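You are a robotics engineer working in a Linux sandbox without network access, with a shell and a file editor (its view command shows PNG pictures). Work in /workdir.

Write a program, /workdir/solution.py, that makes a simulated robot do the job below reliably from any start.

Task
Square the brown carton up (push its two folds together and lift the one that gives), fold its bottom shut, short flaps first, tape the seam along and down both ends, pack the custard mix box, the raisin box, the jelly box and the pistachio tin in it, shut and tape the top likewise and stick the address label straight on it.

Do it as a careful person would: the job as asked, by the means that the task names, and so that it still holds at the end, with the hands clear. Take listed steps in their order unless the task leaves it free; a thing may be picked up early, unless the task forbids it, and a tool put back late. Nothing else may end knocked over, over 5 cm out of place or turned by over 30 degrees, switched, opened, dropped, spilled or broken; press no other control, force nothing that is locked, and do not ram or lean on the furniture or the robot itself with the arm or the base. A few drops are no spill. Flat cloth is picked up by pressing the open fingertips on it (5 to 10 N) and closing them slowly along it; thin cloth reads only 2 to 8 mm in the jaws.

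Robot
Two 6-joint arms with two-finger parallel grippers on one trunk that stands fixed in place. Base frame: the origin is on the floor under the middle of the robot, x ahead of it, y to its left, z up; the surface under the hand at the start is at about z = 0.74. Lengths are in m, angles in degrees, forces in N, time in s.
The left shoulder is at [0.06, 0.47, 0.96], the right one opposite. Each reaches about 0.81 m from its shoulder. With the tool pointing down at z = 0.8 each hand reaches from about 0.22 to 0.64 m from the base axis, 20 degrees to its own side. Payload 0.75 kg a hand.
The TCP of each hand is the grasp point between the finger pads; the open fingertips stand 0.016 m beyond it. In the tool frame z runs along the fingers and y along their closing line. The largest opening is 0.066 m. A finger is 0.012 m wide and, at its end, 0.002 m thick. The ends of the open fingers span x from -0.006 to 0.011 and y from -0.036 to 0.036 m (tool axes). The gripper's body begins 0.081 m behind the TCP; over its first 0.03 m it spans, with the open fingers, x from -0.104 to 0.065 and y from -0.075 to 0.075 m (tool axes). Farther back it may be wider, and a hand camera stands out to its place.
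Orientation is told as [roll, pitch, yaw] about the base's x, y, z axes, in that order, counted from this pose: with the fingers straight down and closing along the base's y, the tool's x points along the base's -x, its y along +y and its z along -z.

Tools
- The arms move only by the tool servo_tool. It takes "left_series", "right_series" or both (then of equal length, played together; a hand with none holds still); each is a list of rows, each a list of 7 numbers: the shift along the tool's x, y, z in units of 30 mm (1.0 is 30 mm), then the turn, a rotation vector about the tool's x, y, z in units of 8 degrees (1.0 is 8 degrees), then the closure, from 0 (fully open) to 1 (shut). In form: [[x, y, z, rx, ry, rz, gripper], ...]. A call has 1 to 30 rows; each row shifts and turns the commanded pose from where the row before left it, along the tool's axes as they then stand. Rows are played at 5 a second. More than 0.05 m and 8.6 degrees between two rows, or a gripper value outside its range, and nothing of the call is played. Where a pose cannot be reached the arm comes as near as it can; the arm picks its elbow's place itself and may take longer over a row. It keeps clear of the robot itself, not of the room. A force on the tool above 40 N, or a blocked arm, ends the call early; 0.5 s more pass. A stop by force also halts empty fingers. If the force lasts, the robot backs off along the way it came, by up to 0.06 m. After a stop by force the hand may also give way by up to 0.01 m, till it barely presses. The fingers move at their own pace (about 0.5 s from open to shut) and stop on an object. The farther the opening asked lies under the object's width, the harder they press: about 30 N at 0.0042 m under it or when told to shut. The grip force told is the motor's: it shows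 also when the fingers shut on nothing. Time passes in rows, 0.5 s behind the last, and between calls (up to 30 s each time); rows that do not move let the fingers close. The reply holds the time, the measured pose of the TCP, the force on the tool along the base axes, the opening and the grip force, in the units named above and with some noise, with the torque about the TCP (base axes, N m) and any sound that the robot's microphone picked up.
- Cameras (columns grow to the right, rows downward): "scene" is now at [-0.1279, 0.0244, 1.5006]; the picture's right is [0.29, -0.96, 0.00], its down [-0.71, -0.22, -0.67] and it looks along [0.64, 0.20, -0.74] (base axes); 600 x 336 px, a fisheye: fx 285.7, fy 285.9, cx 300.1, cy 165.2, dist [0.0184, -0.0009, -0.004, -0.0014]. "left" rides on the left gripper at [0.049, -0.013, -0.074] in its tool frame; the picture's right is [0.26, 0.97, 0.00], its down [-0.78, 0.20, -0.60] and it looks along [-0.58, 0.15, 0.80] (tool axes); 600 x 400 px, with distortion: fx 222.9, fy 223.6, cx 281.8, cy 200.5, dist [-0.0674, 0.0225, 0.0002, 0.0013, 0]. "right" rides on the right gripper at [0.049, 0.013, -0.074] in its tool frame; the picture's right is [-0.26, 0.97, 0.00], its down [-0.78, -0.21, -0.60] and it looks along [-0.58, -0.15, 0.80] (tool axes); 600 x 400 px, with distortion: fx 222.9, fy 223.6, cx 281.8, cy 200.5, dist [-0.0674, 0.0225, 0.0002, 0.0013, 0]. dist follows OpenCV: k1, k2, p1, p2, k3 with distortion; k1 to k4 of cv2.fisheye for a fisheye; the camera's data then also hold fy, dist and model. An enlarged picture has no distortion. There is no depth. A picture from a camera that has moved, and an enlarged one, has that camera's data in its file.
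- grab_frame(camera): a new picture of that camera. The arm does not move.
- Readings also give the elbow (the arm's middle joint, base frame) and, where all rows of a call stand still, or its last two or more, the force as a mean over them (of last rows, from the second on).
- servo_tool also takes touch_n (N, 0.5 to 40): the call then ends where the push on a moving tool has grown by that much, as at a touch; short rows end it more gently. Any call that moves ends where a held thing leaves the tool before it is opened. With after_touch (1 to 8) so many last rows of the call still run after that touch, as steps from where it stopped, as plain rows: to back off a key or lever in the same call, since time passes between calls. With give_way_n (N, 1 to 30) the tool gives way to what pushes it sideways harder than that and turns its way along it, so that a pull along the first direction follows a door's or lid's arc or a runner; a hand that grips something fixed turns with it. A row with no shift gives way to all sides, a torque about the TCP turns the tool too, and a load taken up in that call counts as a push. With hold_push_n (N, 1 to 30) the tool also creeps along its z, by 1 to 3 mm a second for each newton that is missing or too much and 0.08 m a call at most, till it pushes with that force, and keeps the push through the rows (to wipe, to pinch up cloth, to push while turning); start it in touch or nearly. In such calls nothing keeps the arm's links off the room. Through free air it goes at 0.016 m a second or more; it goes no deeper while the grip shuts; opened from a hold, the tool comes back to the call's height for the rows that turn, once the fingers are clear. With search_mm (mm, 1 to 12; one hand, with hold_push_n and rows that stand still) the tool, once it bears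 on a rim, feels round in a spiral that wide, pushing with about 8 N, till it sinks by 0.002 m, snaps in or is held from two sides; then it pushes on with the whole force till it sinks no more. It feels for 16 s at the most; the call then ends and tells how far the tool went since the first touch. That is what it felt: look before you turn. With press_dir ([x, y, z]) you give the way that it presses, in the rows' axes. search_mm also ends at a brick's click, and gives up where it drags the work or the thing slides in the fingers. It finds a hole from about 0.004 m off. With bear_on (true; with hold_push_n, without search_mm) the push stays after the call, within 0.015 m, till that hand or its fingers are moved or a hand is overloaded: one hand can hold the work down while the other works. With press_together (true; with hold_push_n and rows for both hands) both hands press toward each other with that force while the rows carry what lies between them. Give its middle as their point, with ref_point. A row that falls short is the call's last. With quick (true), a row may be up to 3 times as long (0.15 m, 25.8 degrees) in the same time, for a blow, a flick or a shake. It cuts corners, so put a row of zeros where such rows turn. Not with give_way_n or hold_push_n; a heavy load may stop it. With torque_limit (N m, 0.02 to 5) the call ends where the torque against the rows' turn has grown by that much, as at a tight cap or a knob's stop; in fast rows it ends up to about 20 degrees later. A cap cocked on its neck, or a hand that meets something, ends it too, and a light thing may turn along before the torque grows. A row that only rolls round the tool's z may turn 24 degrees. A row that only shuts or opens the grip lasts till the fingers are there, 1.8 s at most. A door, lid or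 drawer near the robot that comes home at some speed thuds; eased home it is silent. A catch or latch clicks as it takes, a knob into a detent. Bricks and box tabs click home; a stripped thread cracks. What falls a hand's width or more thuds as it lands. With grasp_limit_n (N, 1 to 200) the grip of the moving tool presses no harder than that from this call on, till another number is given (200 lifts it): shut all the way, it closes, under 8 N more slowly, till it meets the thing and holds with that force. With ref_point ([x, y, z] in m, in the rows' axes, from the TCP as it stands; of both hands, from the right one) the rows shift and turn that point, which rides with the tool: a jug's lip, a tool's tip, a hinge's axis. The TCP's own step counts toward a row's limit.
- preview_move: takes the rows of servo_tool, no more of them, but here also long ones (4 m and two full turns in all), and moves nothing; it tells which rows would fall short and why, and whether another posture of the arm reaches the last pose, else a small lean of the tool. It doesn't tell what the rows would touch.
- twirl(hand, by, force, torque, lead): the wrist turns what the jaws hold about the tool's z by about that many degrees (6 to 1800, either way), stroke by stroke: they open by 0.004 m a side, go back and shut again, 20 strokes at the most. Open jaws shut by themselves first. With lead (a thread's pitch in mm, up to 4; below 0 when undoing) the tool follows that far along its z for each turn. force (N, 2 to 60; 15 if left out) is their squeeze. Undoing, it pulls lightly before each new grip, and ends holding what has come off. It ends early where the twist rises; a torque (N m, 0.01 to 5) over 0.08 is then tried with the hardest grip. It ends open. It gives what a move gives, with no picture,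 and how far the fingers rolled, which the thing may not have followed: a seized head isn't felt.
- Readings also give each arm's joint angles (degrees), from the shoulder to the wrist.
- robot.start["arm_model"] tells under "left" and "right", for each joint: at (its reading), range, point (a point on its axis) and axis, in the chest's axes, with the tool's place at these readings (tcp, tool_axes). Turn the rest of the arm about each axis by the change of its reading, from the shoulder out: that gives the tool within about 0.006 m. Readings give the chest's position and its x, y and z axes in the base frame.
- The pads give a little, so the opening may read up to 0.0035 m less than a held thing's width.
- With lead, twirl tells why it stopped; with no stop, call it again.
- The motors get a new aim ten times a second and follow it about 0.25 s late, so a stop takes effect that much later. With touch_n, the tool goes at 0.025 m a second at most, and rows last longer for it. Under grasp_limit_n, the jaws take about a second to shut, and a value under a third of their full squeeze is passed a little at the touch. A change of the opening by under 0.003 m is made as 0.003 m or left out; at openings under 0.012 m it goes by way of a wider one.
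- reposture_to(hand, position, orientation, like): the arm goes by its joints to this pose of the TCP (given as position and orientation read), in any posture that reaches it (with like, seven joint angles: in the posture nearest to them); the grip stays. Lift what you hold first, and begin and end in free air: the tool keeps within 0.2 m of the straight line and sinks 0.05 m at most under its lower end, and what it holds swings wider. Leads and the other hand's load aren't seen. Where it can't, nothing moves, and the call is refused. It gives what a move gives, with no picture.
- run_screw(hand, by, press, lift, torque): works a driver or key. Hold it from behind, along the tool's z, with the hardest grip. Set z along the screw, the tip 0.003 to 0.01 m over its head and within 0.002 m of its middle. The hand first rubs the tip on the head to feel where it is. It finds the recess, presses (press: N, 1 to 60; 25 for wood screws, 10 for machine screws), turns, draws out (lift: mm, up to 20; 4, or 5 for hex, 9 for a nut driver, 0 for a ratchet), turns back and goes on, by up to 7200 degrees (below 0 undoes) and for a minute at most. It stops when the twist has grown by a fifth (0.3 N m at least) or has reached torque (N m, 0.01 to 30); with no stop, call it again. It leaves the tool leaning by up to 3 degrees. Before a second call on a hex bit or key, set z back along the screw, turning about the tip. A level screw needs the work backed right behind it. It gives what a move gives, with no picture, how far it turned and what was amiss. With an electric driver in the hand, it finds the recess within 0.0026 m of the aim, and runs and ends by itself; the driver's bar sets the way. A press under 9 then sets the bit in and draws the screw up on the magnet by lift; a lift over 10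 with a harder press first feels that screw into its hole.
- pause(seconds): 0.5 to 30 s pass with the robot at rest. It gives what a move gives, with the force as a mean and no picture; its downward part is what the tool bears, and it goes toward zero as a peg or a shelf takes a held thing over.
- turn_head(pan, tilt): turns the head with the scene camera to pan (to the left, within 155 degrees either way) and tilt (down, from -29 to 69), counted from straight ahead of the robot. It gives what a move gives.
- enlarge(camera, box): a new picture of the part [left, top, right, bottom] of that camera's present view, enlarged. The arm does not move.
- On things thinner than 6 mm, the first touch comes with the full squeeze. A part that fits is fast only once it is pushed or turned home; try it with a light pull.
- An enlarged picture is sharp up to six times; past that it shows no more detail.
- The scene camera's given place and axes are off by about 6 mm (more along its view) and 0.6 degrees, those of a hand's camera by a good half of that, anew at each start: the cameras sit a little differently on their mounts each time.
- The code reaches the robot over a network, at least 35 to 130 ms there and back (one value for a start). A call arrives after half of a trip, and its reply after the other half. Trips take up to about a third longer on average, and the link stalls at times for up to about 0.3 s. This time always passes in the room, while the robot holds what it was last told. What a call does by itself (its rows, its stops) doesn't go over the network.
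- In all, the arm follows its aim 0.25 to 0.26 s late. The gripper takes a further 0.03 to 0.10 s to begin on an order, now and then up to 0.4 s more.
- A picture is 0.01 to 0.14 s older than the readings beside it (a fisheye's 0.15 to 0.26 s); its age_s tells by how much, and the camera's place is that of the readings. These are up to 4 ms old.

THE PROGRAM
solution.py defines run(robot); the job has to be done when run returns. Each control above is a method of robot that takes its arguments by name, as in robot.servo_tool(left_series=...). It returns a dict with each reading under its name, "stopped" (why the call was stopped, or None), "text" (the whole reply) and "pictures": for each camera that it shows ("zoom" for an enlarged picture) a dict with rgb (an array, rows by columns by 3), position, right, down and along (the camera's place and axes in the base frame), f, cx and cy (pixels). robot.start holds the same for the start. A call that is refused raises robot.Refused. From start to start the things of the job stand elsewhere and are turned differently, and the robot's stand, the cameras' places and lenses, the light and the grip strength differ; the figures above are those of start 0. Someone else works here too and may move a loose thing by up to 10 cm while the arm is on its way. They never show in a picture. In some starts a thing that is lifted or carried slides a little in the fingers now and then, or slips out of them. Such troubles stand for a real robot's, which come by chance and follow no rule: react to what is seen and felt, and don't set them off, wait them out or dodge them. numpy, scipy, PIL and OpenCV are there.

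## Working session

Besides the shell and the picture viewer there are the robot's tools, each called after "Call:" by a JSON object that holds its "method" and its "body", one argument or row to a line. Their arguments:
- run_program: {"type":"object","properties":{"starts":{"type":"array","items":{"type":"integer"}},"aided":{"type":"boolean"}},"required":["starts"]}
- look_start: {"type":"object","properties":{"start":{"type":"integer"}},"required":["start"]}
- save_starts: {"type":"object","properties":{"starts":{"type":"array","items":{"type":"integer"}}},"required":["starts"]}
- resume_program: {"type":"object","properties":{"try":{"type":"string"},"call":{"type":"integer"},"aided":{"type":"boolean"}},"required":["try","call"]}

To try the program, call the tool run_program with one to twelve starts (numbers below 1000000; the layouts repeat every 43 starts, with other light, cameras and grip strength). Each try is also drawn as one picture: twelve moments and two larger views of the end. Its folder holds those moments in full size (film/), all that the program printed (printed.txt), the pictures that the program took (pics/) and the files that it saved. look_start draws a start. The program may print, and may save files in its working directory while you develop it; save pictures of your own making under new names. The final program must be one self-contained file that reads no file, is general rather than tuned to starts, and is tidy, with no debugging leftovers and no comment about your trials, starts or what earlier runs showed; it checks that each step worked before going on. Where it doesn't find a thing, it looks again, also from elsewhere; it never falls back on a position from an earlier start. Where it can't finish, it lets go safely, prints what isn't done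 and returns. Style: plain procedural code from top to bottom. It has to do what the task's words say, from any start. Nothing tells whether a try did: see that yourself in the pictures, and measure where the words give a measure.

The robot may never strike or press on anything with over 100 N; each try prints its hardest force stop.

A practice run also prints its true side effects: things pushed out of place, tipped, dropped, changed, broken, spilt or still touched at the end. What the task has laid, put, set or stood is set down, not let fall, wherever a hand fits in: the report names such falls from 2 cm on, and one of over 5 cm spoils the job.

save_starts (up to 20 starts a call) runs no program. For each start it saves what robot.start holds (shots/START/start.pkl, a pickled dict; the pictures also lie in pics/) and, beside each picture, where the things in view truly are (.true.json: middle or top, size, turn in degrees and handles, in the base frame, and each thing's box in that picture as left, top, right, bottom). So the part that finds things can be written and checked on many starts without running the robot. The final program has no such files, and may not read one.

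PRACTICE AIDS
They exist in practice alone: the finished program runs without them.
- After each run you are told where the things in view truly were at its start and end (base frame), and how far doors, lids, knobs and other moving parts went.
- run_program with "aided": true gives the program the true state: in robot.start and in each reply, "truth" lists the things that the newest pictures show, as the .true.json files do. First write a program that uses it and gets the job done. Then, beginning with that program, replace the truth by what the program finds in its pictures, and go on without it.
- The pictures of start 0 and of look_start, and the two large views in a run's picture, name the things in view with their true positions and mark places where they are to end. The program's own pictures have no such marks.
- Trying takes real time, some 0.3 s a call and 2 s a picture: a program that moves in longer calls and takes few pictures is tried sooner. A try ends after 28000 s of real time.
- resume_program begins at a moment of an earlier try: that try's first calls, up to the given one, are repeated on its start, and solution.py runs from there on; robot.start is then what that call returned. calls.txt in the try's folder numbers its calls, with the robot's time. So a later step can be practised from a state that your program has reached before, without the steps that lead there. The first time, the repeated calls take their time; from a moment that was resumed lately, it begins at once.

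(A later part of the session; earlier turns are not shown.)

```bash
cd /workdir; for s in 4 16 3; do echo "## $s"; grep -E "\] sq |^flat|TROUBLE|lying" runs/089_start$s/log.txt | cut -c1-150 | head -34; done
```

```text
## 4
flat [ 0.4098 -0.208  96.355 ] -0.00733538962382814 goal [ 0.36 -0.24 93.  ] 0.01921247341794874
flat [ 0.363  -0.2348 92.9749] 0.02002042260629302 goal [ 0.36 -0.24 93.  ] 0.01921247341794874
[76] sq 0 3 w=2.0 span=362 |l 355,-50,1 e1,3,0 F-5,12,8 |r 371,-411,5 e-1,4,-1 F1,-3,1
[77] sq 0 14 w=2.0 span=361 |l 356,-51,1 e2,2,0 F-7,28,10 |r 370,-412,6 e-3,3,0 F2,-16,-1
[78] sq 9 14 w=2.0 span=361 |l 356,-51,1 e3,2,0 F-7,25,10 |r 371,-411,31 e-1,2,2 F4,-16,-3
[79] sq 20 11 w=2.0 span=361 |l 356,-52,1 e3,2,0 F-4,18,13 |r 371,-408,59 e-1,-2,2 F4,-14,0
[80] sq 30 9 w=2.0 span=362 |l 356,-51,1 e3,2,0 F-5,19,6 |r 375,-403,83 e4,-9,2 F0,-17,1
[83] sq 0 3 w=2.0 span=361 |l 356,-50,1 e2,3,0 F-6,16,9 |r 371,-410,3 e-1,5,-1 F2,-3,0
[84] sq 0 17 w=2.0 span=359 |l 357,-51,1 e3,2,0 F-7,28,12 |r 371,-410,4 e-2,4,0 F2,-22,1
[85] sq 9 17 w=2.0 span=360 |l 358,-51,1 e4,2,0 F-5,26,9 |r 371,-410,30 e-1,3,2 F3,-18,-3
[86] sq 20 14 w=2.0 span=360 |l 358,-51,1 e4,2,0 F-6,26,11 |r 371,-407,58 e-1,-1,2 F4,-18,0
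[87] sq 30 12 w=2.0 span=360 |l 358,-51,1 e4,2,0 F-5,23,6 |r 376,-402,83 e4,-7,3 F2,-20,2
[90] sq 0 3 w=2.0 span=361 |l 356,-50,1 e2,3,0 F-3,12,7 |r 372,-411,7 e-1,4,-1 F1,-4,1
[91] sq 0 20 w=2.0 span=360 |l 357,-51,1 e3,2,0 F-5,30,10 |r 370,-411,7 e-3,4,-1 F0,-24,1
[92] sq 9 20 w=2.0 span=360 |l 357,-51,2 e4,2,1 F-4,29,9 |r 370,-410,34 e-2,3,2 F3,-21,-3
[93] sq 20 17 w=2.0 span=361 |l 357,-52,2 e4,1,1 F-5,26,12 |r 372,-407,62 e0,-2,3 F4,-21,1
[94] sq 30 15 w=2.0 span=361 |l 357,-52,2 e4,1,1 F-4,22,6 |r 375,-403,85 e4,-8,3 F1,-23,3
TROUBLE [95] square the carton up: the fold does not give square_up:995<open_carton:1734<attempt:1826
flat [ 0.3589 -0.2307 93.2553] 0.01573861979820551 goal [ 0.36 -0.24 93.  ] 0.01921247341794874
[116] sq 0 3 w=2.0 span=362 |l 352,-46,1 e3,3,0 F-6,13,9 |r 368,-407,6 e-1,3,0 F0,-2,1
[117] sq 0 14 w=2.0 span=361 |l 352,-47,2 e4,2,1 F-5,23,10 |r 367,-407,6 e-3,3,0 F0,-16,0
[118] sq 9 14 w=2.0 span=361 |l 353,-48,1 e4,1,0 F-5,22,9 |r 367,-407,32 e-2,2,2 F3,-15,-3
[119] sq 20 11 w=2.0 span=361 |l 353,-48,1 e4,1,0 F-4,19,8 |r 366,-404,59 e-2,-3,1 F2,-14,-2
[120] sq 30 9 w=2.0 span=361 |l 353,-48,1 e4,1,0 F-5,16,2 |r 372,-399,84 e4,-9,3 F1,-16,0
[123] sq 0 3 w=2.0 span=362 |l 352,-46,2 e4,3,1 F-5,11,9 |r 367,-407,5 e-2,4,1 F1,-2,1
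[124] sq 0 17 w=2.0 span=360 |l 353,-47,2 e4,2,1 F-6,28,11 |r 366,-406,5 e-3,4,1 F2,-19,1
[125] sq 9 17 w=2.0 span=360 |l 353,-47,2 e5,2,1 F-6,27,10 |r 366,-406,30 e-3,3,3 F3,-18,-2
[126] sq 20 14 w=2.0 span=360 |l 353,-47,2 e4,2,1 F-5,24,9 |r 366,-402,58 e-2,-1,2 F3,-16,-1
[127] sq 30 12 w=2.0 span=360 |l 353,-47,2 e5,2,1 F-5,23,8 |r 369,-398,83 e1,-7,3 F2,-20,2
[130] sq 0 3 w=2.0 span=361 |l 351,-46,1 e3,3,0 F-5,13,9 |r 367,-407,9 e-3,4,1 F-1,-1,2
[131] sq 0 20 w=2.2 span=360 |l 353,-48,2 e5,1,1 F-4,29,12 |r 366,-408,9 e-3,2,1 F0,-24,1
[132] sq 9 20 w=12.3 span=358 |l 354,-50,2 e5,-1,1 F-3,26,10 |r 367,-406,35 e-2,2,4 F2,-21,-1
[133] sq 20 17 w=23.5 span=354 |l 354,-50,2 e5,-1,1 F-5,26,7 |r 366,-398,63 e-2,3,4 F4,-17,1
[134] sq 30 15 w=34.0 span=347 |l 354,-50,2 e5,-1,1 F-6,21,-1 |r 366,-386,87 e-1,5,5 F1,-13,4
## 16
flat [ 0.3932 -0.1288 85.9477] 0.02320891529846575 goal [ 0.39 -0.13 93.  ] 0.020162381127917295
[64] sq 0 3 w=2.0 span=363 |l 407,56,1 e1,4,0 F-2,8,7 |r 380,-305,7 e0,3,1 F-4,-3,4
[65] sq 0 14 w=2.0 span=363 |l 408,56,1 e2,4,0 F-4,21,8 |r 380,-306,7 e0,3,1 F-3,-15,1
[66] sq 9 14 w=2.0 span=363 |l 408,56,1 e2,3,0 F-3,21,7 |r 381,-304,32 e0,2,3 F3,-14,-4
[67] sq 20 11 w=2.0 span=363 |l 408,56,1 e2,3,0 F-2,18,10 |r 382,-302,59 e1,-3,2 F0,-14,-2
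[68] sq 30 9 w=2.0 span=363 |l 408,56,1 e2,3,0 F-6,18,4 |r 386,-298,82 e4,-10,1 F-2,-16,1
[71] sq 0 3 w=2.0 span=362 |l 405,55,1 e-1,2,0 F-4,8,6 |r 381,-306,5 e0,2,1 F-3,-6,1
[72] sq 0 17 w=2.0 span=362 |l 406,55,1 e0,2,0 F-5,27,10 |r 381,-306,5 e0,2,1 F-5,-22,1
[73] sq 9 17 w=12.0 span=360 |l 406,54,1 e0,2,0 F-3,23,8 |r 380,-304,30 e0,3,3 F3,-17,-2
[74] sq 20 14 w=23.4 span=356 |l 406,54,1 e0,1,0 F-4,21,10 |r 380,-297,59 e-1,3,3 F-2,-14,0
[75] sq 30 12 w=35.5 span=347 |l 407,53,2 e1,0,1 F-3,16,-1 |r 382,-283,87 e0,5,6 F0,-10,2
[76] sq 45 6 w=54.7 span=319 |l 397,31,6 e-8,-9,2 F-2,7,0 |r 379,-268,114 e-4,6,2 F-2,-3,-1
[77] sq 54 4 w=58.0 span=313 |l 398,4,7 e-5,-4,0 F-3,7,0 |r 379,-285,129 e-3,3,1 F2,-2,-2
[78] sq 62 4 w=40.8 span=296 |l 392,-27,10 e-9,-8,2 F-4,6,1 |r 377,-294,138 e-5,3,0 F4,0,-2
[79] sq 75 3 w=38.4 span=281 |l 394,-39,9 e-6,-4,0 F0,1,0 |r 378,-283,148 e-4,1,-2 F0,-2,-3
[80] sq 90 3 w=41.8 span=259 |l 394,-40,7 e-5,-2,-2 F-1,2,1 |r 384,-250,158 e-1,-1,2 F-2,-1,-2
[81] sq 98 3 w=56.9 span=250 |l 399,-35,5 e-1,2,-4 F-1,3,0 |r 389,-235,155 e2,-6,0 F-4,-7,3
TROUBLE [108] square the carton up: the carton is not to be seen find:655<find_carton:840<open_carton:1738<attempt:1826
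TROUBLE [134] square the carton up: the carton is not to be seen find:655<find_thing:745<find_flat:871<lay_ready:942<open_carton:1733
TROUBLE [160] square the carton up: the carton is not to be seen find:655<find_thing:745<find_flat:871<lay_ready:942<open_carton:1733
TROUBLE [186] square the carton up: the carton is not to be seen find:655<find_thing:745<find_flat:871<lay_ready:942<open_carton:1733
## 3
flat [ 0.4402 -0.2096 81.6847] -0.002551532505927545 goal [ 0.37 -0.22 93.  ] 0.019098460274367346
flat [ 0.3773 -0.2206 91.5256] 0.01912048003879896 goal [ 0.37 -0.22 93.  ] 0.019098460274367346
[77] sq 0 3 w=2.0 span=363 |l 375,-35,3 e3,3,2 F-5,13,9 |r 381,-398,5 e-2,3,-1 F0,-5,2
[78] sq 0 14 w=2.0 span=362 |l 376,-36,3 e3,3,2 F-5,23,10 |r 380,-398,5 e-2,2,-1 F-1,-16,0
[79] sq 9 14 w=2.0 span=362 |l 376,-37,3 e4,2,2 F-3,21,10 |r 382,-398,31 e0,1,2 F3,-16,-3
[80] sq 20 11 w=2.0 span=363 |l 376,-37,3 e4,2,2 F-6,21,10 |r 383,-395,59 e1,-4,1 F5,-14,-2
[81] sq 30 9 w=2.0 span=363 |l 376,-37,3 e4,2,2 F-3,18,10 |r 385,-391,82 e3,-10,1 F0,-16,0
[84] sq 0 3 w=2.0 span=362 |l 375,-35,2 e3,3,1 F-6,14,10 |r 383,-397,4 e1,3,0 F1,-3,0
[85] sq 0 17 w=2.0 span=361 |l 377,-37,3 e4,2,2 F-5,26,11 |r 381,-398,4 e-1,2,0 F1,-20,1
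[86] sq 9 17 w=2.0 span=361 |l 377,-38,3 e5,1,2 F-4,24,11 |r 382,-398,30 e0,1,2 F3,-19,1
[87] sq 20 14 w=2.0 span=361 |l 377,-38,3 e5,1,2 F-5,24,10 |r 383,-395,58 e1,-3,2 F5,-17,-2
[88] sq 30 12 w=2.0 span=362 |l 377,-38,3 e5,1,2 F-3,19,5 |r 386,-390,82 e4,-10,1 F1,-20,2
[91] sq 0 3 w=2.0 span=362 |l 375,-35,3 e3,3,2 F-6,11,8 |r 382,-398,8 e0,3,0 F2,-4,2
[92] sq 0 20 w=2.0 span=362 |l 377,-37,3 e4,1,2 F-7,33,13 |r 381,-399,8 e-1,2,0 F0,-24,1
[93] sq 9 20 w=12.5 span=360 |l 378,-38,3 e5,0,2 F-6,28,10 |r 383,-397,35 e1,1,4 F4,-21,-2
[94] sq 20 17 w=23.9 span=355 |l 378,-39,3 e5,0,2 F-4,25,11 |r 383,-389,63 e1,3,5 F4,-16,2
[95] sq 30 15 w=34.5 span=348 |l 379,-40,3 e6,-1,2 F-3,18,0 |r 383,-378,87 e2,3,6 F0,-14,4
[96] sq 45 6 w=48.3 span=334 |l 376,-49,3 e4,1,-1 F-3,12,1 |r 382,-364,115 e0,1,3 F0,-5,0
[97] sq 54 4 w=57.6 span=322 |l 377,-81,5 e3,1,-2 F-4,12,0 |r 382,-378,129 e0,0,1 F-1,-3,0
[98] sq 62 4 w=66.2 span=308 |l 378,-109,7 e3,0,-1 F1,3,0 |r 382,-387,139 e0,0,1 F-1,-4,2
[99] sq 75 3 w=77.4 span=288 |l 372,-125,6 e-3,-1,-3 F4,-3,-4 |r 380,-373,151 e-1,-1,0 F4,-3,-2
[100] sq 90 3 w=92.0 span=258 |l 371,-129,7 e-4,-2,-2 F4,-3,-4 |r 380,-340,156 e-1,-1,0 F0,-2,-2
[101] sq 98 3 w=96.4 span=250 |l 378,-123,5 e3,2,-4 F4,-2,-4 |r 382,-324,154 e2,-6,0 F-1,-4,-2
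[115] lying l=0 r=-0 f=0 b=0 w=91.4 c=329,-232,818 -89 |l 327,498,260 e-3,-2,0 F3,0,1 |r 300,-638,257 e0,2,-3 F4,-3,2
```

```bash
cd /workdir && wc -l s/*.py && cat s/10_base.py
```

```text
  408 s/10_base.py
  253 s/20_vision.py
  137 s/25_survey.py
  421 s/30_carton.py
  238 s/40_tape.py
  132 s/50_pack.py
  106 s/60_label.py
  144 s/70_job.py
 1839 total
import cv2
import numpy as np
from scipy import ndimage, optimize
from scipy.spatial.transform import Rotation

X, Y, Z = np.eye(3)
HANDS = ('left', 'right')
SIDE = {'left': 1, 'right': -1}
TABLE = 0.74

state = {}
arms = {}


# ---------------------------------------------------------------- geometry

def vec(*values):
    return np.array(values, float)


def unit(v):
    return v / np.linalg.norm(v)


def sin(degrees):
    return np.sin(np.radians(degrees))


def cos(degrees):
    return np.cos(np.radians(degrees))


def rot(axis, degrees):
    return Rotation.from_rotvec(unit(axis) * np.radians(degrees)).as_matrix()


def rotvec(matrix):
    return np.degrees(Rotation.from_matrix(matrix).as_rotvec())


def heading(v):
    return np.degrees(np.arctan2(v[1], v[0]))


def wrap(degrees, period=360):
    return (degrees + period / 2) % period - period / 2


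def tool_axes(z, x):
    """Tool axes with the fingers along z and the camera's side towards x."""
    z = unit(z)
    x = unit(x - z * (z @ x))
    return np.column_stack([x, np.cross(z, x), z])


# ---------------------------------------------------------------- arm model
# A pose is (place of the fingertips, tool axes).

DOWN = np.diag([-1.0, 1.0, -1.0])
UPPER_ARM, FOREARM, HAND, TIP = 0.3059, 0.3, 0.2157, 0.016
JOINT_LOW = vec(-172, -102, 5, -172, -103, -172)
JOINT_HIGH = vec(172, 68, 175, 172, 124, 172)
JOINT_LAG = vec(0.1, 0.66, 0.37, 0.2, 0.22, 0.15)
JOINT_STIFFNESS = vec(68, 240, 220, 55, 70, 10)
OUTLINE = np.array([(x, side * y, z) for side in (-1, 1) for x, y, z in (
    (0, 0.036, 0), (0.066, 0.025, -0.086), (0.066, 0.025, -0.116), (0, 0.08, -0.097), (0, 0.08, -0.141),
    (-0.106, 0.025, -0.097), (-0.106, 0.025, -0.166), (0.03, 0.03, -0.25), (-0.03, 0.03, -0.25))])


def shoulder(hand):
    return vec(0.06, 0.47 * SIDE[hand], 0.96)


def joint_signs(hand):
    return vec(-SIDE[hand], 1, 1, -SIDE[hand], 1, -SIDE[hand])


def chain(hand, joints):
    """Pose, joint axes and points on those axes at these joint angles."""
    q = joints * joint_signs(hand)
    waist = rot(Z, q[0])
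    elbow = shoulder(hand) + waist @ rot(Y, q[1] + 11.31) @ Z * UPPER_ARM
    forearm = waist @ rot(Y, q[1] + q[2] - 90)
    wrist = elbow + forearm @ X * FOREARM
    bent = forearm @ rot(X, q[3]) @ rot(Y, q[4])
    axes = np.array([Z, waist @ Y, waist @ Y, forearm @ X, bent @ Y, bent @ X])
    points = np.array([shoulder(hand), shoulder(hand), elbow, wrist, wrist, wrist])
    pose = (wrist + bent @ X * HAND, bent @ rot(X, q[5]) @ rot(Y, -90) @ DOWN)
    return pose, axes * joint_signs(hand)[:, None], points


def flip(joints):
    """The same pose with the wrist bent the other way."""
    return joints * vec(1, 1, 1, 1, -1, 1) + vec(0, 0, 0, 180, 0, 180)


def solve(hand, pose, near=None):
    """Joint angles for a pose: nearest to `near`, else with the wrist bent down."""
    wrist = pose[0] - HAND * pose[1][:, 2] - shoulder(hand)
    out, far = np.hypot(wrist[0], wrist[1]), np.linalg.norm(wrist)
    if far > UPPER_ARM + FOREARM - 0.004:
        return None
    lean = np.arctan2(out, wrist[2]) - np.arccos(
        (UPPER_ARM ** 2 + far ** 2 - FOREARM ** 2) / (2 * UPPER_ARM * far))
    pitch = np.degrees(np.arctan2(UPPER_ARM * np.cos(lean) - wrist[2], out - UPPER_ARM * np.sin(lean)))
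    lift = np.degrees(lean) - 11.31
    rest = (rot(Z, heading(wrist)) @ rot(Y, pitch)).T @ pose[1] @ DOWN @ rot(Y, 90)
    roll, bend, twist = Rotation.from_matrix(rest).as_euler('XYX', degrees=True)
    q = vec(heading(wrist), lift, pitch + 90 - lift, roll, bend, twist) * joint_signs(hand)
    if near is None:
        return q
    return min((near + wrap(c - near) for c in (q, flip(q))), key=lambda c: np.abs(c - near).sum())


def allowed(joints):
    return joints is not None and (joints > JOINT_LOW).all() and (joints < JOINT_HIGH).all()


def in_reach(hand, point, axes):
    """The pose, with the hand leaning towards its shoulder as far as it takes to reach the point."""
    back = shoulder(hand) - point
    for lean in range(46):
        leant = rot(np.cross(back, axes[:, 2]), lean) @ axes
        if np.linalg.norm(back + leant[:, 2] * HAND) < 0.582:
            break
    return point, leant


# ---------------------------------------------------------------- moving

def note(reply):
    state.update(reply=reply, heard=state['heard'] + reply.get('heard', ''))
    return reply


def told_joints(hand):
    return np.delete(state['reply'][hand + '_joint angles'], 2)


def told_pose(hand):
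    axes = Rotation.from_euler('xyz', state['reply'][hand + '_orientation'], degrees=True).as_matrix() @ DOWN
    return vec(*state['reply'][hand + '_position']) + axes[:, 2] * TIP, axes


def corrected(hand, pose, joints, offset):
    """Where a pose that rides on the hand truly is, when the joints stand off their readings by `offset`."""
    (told, told_axes), (true, true_axes) = chain(hand, joints)[0], chain(hand, joints + offset)[0]
    turn = true_axes @ told_axes.T
    return true + turn @ (pose[0] - told), turn @ pose[1]


def read_joints(hand):
    return told_joints(hand) + arms[hand]['offset']


def read_pose(hand):
    return corrected(hand, told_pose(hand), told_joints(hand), arms[hand]['offset'])


def read_gap(hand):
    return state['reply'][hand + '_finger_gap']


def read_force(hand):
    return vec(*state['reply'][hand + '_force'])


def aim_at_reading(hand):
    arms[hand].update(aim=read_pose(hand), joints=read_joints(hand), way=np.zeros(6), push=np.zeros(3))


def rest_at_reading(hand):
    """After a stop, the robot counts its rows from the measured pose."""
    aim_at_reading(hand)
    arms[hand]['sent'] = told_pose(hand)


def wake_up(robot):
    state.update(robot=robot, heard='', heap=(np.zeros(3), 0, 0), guesses=[], gun_home=None, label=None,
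                 dropped=set(), on_side=set(), stacks={-1: 0, 1: 0},
                 mounts={camera: np.zeros(6) for camera in HANDS + ('scene',)})
    note(robot.start)
    for hand in HANDS:
        arms[hand] = {'grip': 0.0, 'sag': vec(0, -0.3, 0.05, 0, -0.14, 0), 'push': np.zeros(3),
                      'point': np.zeros(3), 'load': np.zeros((1, 3)), 'offset': np.zeros(6), 'holds': None}
        rest_at_reading(hand)


def step_count(a, b, speed, turn):
    steps = max(np.linalg.norm(b[0] - a[0]) / speed, np.linalg.norm(rotvec(a[1].T @ b[1])) / turn)
    return max(1, int(np.ceil(steps - 1e-6)))


def between(a, b, share):
    turn = Rotation.from_rotvec(np.radians(rotvec(a[1].T @ b[1])) * share).as_matrix()
    return a[0] + (b[0] - a[0]) * share, a[1] @ turn


def row_between(a, b, grip):
    shift = (b[0] - b[1][:, 2] * TIP) - (a[0] - a[1][:, 2] * TIP)
    return [float(v) for v in (*(a[1].T @ shift / 0.03), *(rotvec(a[1].T @ b[1]) / 8), grip)]


def commands(hand, path, push):
    """Poses that lead the soft, sticking joints along the path while the tip pushes."""
    arm = arms[hand]
    joints, way, poses = arm['joints'], arm['way'].copy(), []
    mark = read_joints(hand) if not arm['push'].any() and not push.any() else joints
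    for count, pose in enumerate(path, 1):
        joints = solve(hand, pose, joints)
        if not allowed(joints):
            raise RuntimeError(f'the {hand} hand cannot reach {np.round(pose[0], 3)}')
        moving = np.abs(joints - mark) > 0.15
        way, mark = np.where(moving, np.sign(joints - mark), way), np.where(moving, joints, mark)
        _, axes, points = chain(hand, joints)
        force = arm['push'] + (push - arm['push']) * count / len(path)
        give = np.degrees(np.cross(axes, pose[0] + pose[1] @ arm['point'] - points) @ force / JOINT_STIFFNESS)
        poses.append(chain(hand, joints - arm['offset'] + way * JOINT_LAG + arm['sag'] + give)[0])
    return poses, joints, way


def play(paths, free=True, push=None, **options):
    """Plays one pose a row, and tells whether it got through untouched. In free air the lag is learned as sag."""
    push = {hand: (push or {}).get(hand, np.zeros(3)) for hand in paths}
    plans = {hand: commands(hand, paths[hand], push[hand]) for hand in paths}
    sent = {hand: [arms[hand]['sent']] for hand in paths}
    for stage in zip(*(plans[hand][0] for hand in paths)):
        steps = max(step_count(sent[hand][-1], goal, 0.046, 8.4) for hand, goal in zip(paths, stage))
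        for hand, goal in zip(paths, stage):
            sent[hand] += [between(sent[hand][-1], goal, k / steps) for k in range(1, steps + 1)]
    for first in range(0, len(sent[hand]) - 1, 30):
        poses = {hand: sent[hand][first:first + 31] for hand in paths}
        series = {hand + '_series': [row_between(a, b, arms[hand]['grip']) for a, b in zip(part, part[1:])]
                  for hand, part in poses.items()}
        stopped = note(state['robot'].servo_tool(**series, **options))['stopped']
        for hand, part in poses.items():
            arms[hand]['sent'] = part[-1]
            if stopped:
                rest_at_reading(hand)
            if stopped and "on the row's line" in stopped:
                way = unit(part[-1][0] - part[0][0])
                arms[hand]['sent'] = (part[0][0] + way * (way @ (told_pose(hand)[0] - part[0][0])), part[-1][1])
                return False
        if stopped:
            raise RuntimeError(f'a move was {stopped}')
    for hand in paths:
        arm = arms[hand]
        arm.update(aim=paths[hand][-1], joints=plans[hand][1], way=plans[hand][2], push=push[hand])
        lag = arm['joints'] - read_joints(hand)
        if free and not push[hand].any() and np.abs(lag).max() < 6:
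            arm['sag'] = arm['sag'] + 0.8 * np.clip(lag, -2.5, 2.5)
    return True


def as_lists(left, right):
    goals = {hand: goal for hand, goal in zip(HANDS, (left, right)) if goal is not None}
    goals = {hand: goal if isinstance(goal, list) else [goal] for hand, goal in goals.items()}
    longest = max(len(goal) for goal in goals.values())
    return {hand: goal + goal[-1:] * (longest - len(goal)) for hand, goal in goals.items()}


def move(left=None, right=None, speed=0.03, turn=7, wait=1, **options):
    """Straight lines through the given poses; speed and turn are per row."""
    goals = as_lists(left, right)
    paths = {hand: [arms[hand]['aim']] for hand in goals}
    for stage in zip(*goals.values()):
        steps = max(step_count(paths[hand][-1], goal, speed, turn) for hand, goal in zip(goals, stage))
        for hand, goal in zip(goals, stage):
            start = paths[hand][-1]
            paths[hand] += [between(start, goal, k / steps) for k in range(1, steps + 1)]
    return play({hand: path[1:] + path[-1:] * wait for hand, path in paths.items()}, **options)


def clears(hand, joints):
    """Whether the hand and its load pass over the things on the table."""
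    place, axes = chain(hand, joints)[0]
    points = place + np.vstack([OUTLINE, arms[hand]['load']]) @ axes.T
    middle, radius, top = state['heap']
    near = np.linalg.norm((points - middle)[:, :2], axis=1) < radius
    return (points[:, 2] > TABLE + np.where(near, max(top + 0.025, 0.11), 0.11)).all()


def swing(left=None, right=None, turn=7, wait=1, flipped=(), **options):
    """Even joint motion to the given poses: up, over the things on the table and down."""
    goals = {hand: goal for hand, goal in zip(HANDS, (left, right)) if goal is not None}
    ends, paths = {}, {}
    for hand, goal in goals.items():
        end = solve(hand, goal)
        ends[hand] = wrap(flip(end)) if hand in flipped and end is not None else end
        if not allowed(ends[hand]):
            raise RuntimeError(f'the {hand} hand cannot reach {np.round(goal[0], 3)}')
    steps = max(max(step_count(arms[hand]['aim'], goal, 0.03, turn),
                    int(np.abs(ends[hand] - arms[hand]['joints']).max() / turn) + 1) for hand, goal in goals.items())
    lift = vec(0, -1.5, 0, 0, 0, 0)
    for hand in goals:
        line = np.linspace(arms[hand]['joints'], ends[hand], steps + 1)
        need = np.array([next((k for k in range(30) if clears(hand, q + lift * k) or not allowed(q + lift * (k + 1))), 30)
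                         for q in line])
        need = (need[None] - np.abs(np.arange(steps + 1)[None] - np.arange(steps + 1)[:, None])).max(1)
        route = [line[0] + lift * k for k in range(2, need[0], 2)] + list(line + need[:, None] * lift)
        paths[hand] = [chain(hand, q)[0] for q in route + [line[-1] + lift * k for k in range(need[-1] - 1, -1, -2)]]
        paths[hand].append(goals[hand])
    longest = max(len(path) for path in paths.values()) + wait - 1
    play({hand: path + path[-1:] * (longest - len(path)) for hand, path in paths.items()}, **options)
    for hand in goals:
        if np.abs(read_joints(hand) - ends[hand]).max() > 45:
            reposture(hand, ends[hand])


def reposture(hand, joints):
    told = joints - arms[hand]['offset']
    place, axes = chain(hand, told)[0]
    note(state['robot'].reposture_to(
        hand=hand, position=(place - axes[:, 2] * TIP).tolist(), like=np.insert(told, 2, 0).tolist(),
        orientation=Rotation.from_matrix(axes @ DOWN).as_euler('xyz', degrees=True).tolist()))
    arms[hand].update(aim=chain(hand, joints)[0], sent=(place, axes), joints=joints, way=np.zeros(6))


def shifted(hand, shift):
    return arms[hand]['aim'][0] + shift, arms[hand]['aim'][1]


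def settle(*hands):
    """Takes out what is left of the lag, in free air."""
    for _ in range(2):
        late = [h for h in hands if np.linalg.norm(read_pose(h)[0] - arms[h]['aim'][0]) > 0.002]
        if late:
            move(**{hand: arms[hand]['aim'] for hand in late})


def jaws(left=None, right=None, **options):
    """Sets the closure, 0 open to 1 shut, and leaves the arms as they are."""
    series = {}
    for hand, closure in zip(HANDS, (left, right)):
        if closure is not None:
            arms[hand]['grip'] = float(closure)
            series[hand + '_series'] = [[0.0] * 6 + [float(closure)]]
    if note(state['robot'].servo_tool(**series, **options))['stopped']:
        for name in series:
            rest_at_reading(name.split('_')[0])


def release(hand, closure=0):
    jaws(**{hand: closure})
    arms[hand].update(holds=None, point=np.zeros(3), load=np.zeros((1, 3)))


def pause(seconds):
    note(state['robot'].pause(seconds=seconds))


# ---------------------------------------------------------------- cameras

def turn_head(pan, tilt):
    note(state['robot'].turn_head(pan=float(pan), tilt=float(tilt)))


def placed(picture, mount, offset=None):
    """The picture with its camera where it truly is; a mount is a shift and a turn in the camera's own axes."""
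    pose = picture['told']
    if picture['camera'] in HANDS:
        pose = corrected(picture['camera'], pose, picture['joints'], offset)
    frame = pose[1] @ picture['frame']
    axes = frame @ Rotation.from_rotvec(np.radians(mount[3:])).as_matrix() @ frame.T @ pose[1]
    return dict(picture, position=pose[0] + frame @ mount[:3], right=axes[:, 0], down=axes[:, 1], along=axes[:, 2])


def received(picture, camera, whole=None):
    axes = np.column_stack([picture['right'], picture['down'], picture['along']])
    axes = Rotation.from_matrix(axes).as_matrix()
    picture = dict(picture, camera=camera, told=(vec(*picture['position']), axes),
                   frame=np.eye(3) if whole is None else axes.T @ whole['told'][1],
                   joints=told_joints(camera) if camera in HANDS else None)
    picture = placed(picture, state['mounts'][camera], arms[camera]['offset'] if camera in HANDS else None)
    return develop(picture, None if whole is None else whole['white'])


def grab(camera):
    return received(state['robot'].grab_frame(camera=camera)['pictures'][camera], camera)


def project(picture, points):
    offset = np.asarray(points) - picture['position']
    x, y, z = offset @ picture['right'], offset @ picture['down'], offset @ picture['along']
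    k = picture.get('dist')
    if picture.get('model') == 'fisheye':
        radius = np.hypot(x, y) + 1e-12
        angle = np.arctan2(radius, z)
        scale = angle * np.polyval([k[3], k[2], k[1], k[0], 1], angle ** 2) / radius
        a, b = x * scale, y * scale
    else:
        a, b = x / np.maximum(z, 1e-3), y / np.maximum(z, 1e-3)
        if picture.get('model') == 'radial':
            r2 = np.minimum(a * a + b * b, 6)
            scale = np.polyval([k[4], k[1], k[0], 1], r2)
            a, b = (a * scale + 2 * k[2] * a * b + k[3] * (r2 + 2 * a * a),
                    b * scale + k[2] * (r2 + 2 * b * b) + 2 * k[3] * a * b)
    return np.stack([picture['cx'] + picture['f'] * a, picture['cy'] + picture.get('fy', picture['f']) * b], -1)


def enlarge(picture, point, radius):
    """A sharper picture of what lies within that radius of a point."""
    height, width = picture['rgb'].shape[:2]
    half = np.clip(radius * picture['f'] / np.linalg.norm(point - picture['position']), 20, height / 2 - 1)
    u, v = np.clip(project(picture, point), half, (width - half, height - half))
    box = [int(u - half), int(v - half), int(u + half), int(v + half)]
    zoom = state['robot'].enlarge(camera=picture['camera'], box=box)['pictures']['zoom']
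    return received(zoom, picture['camera'], picture)
```

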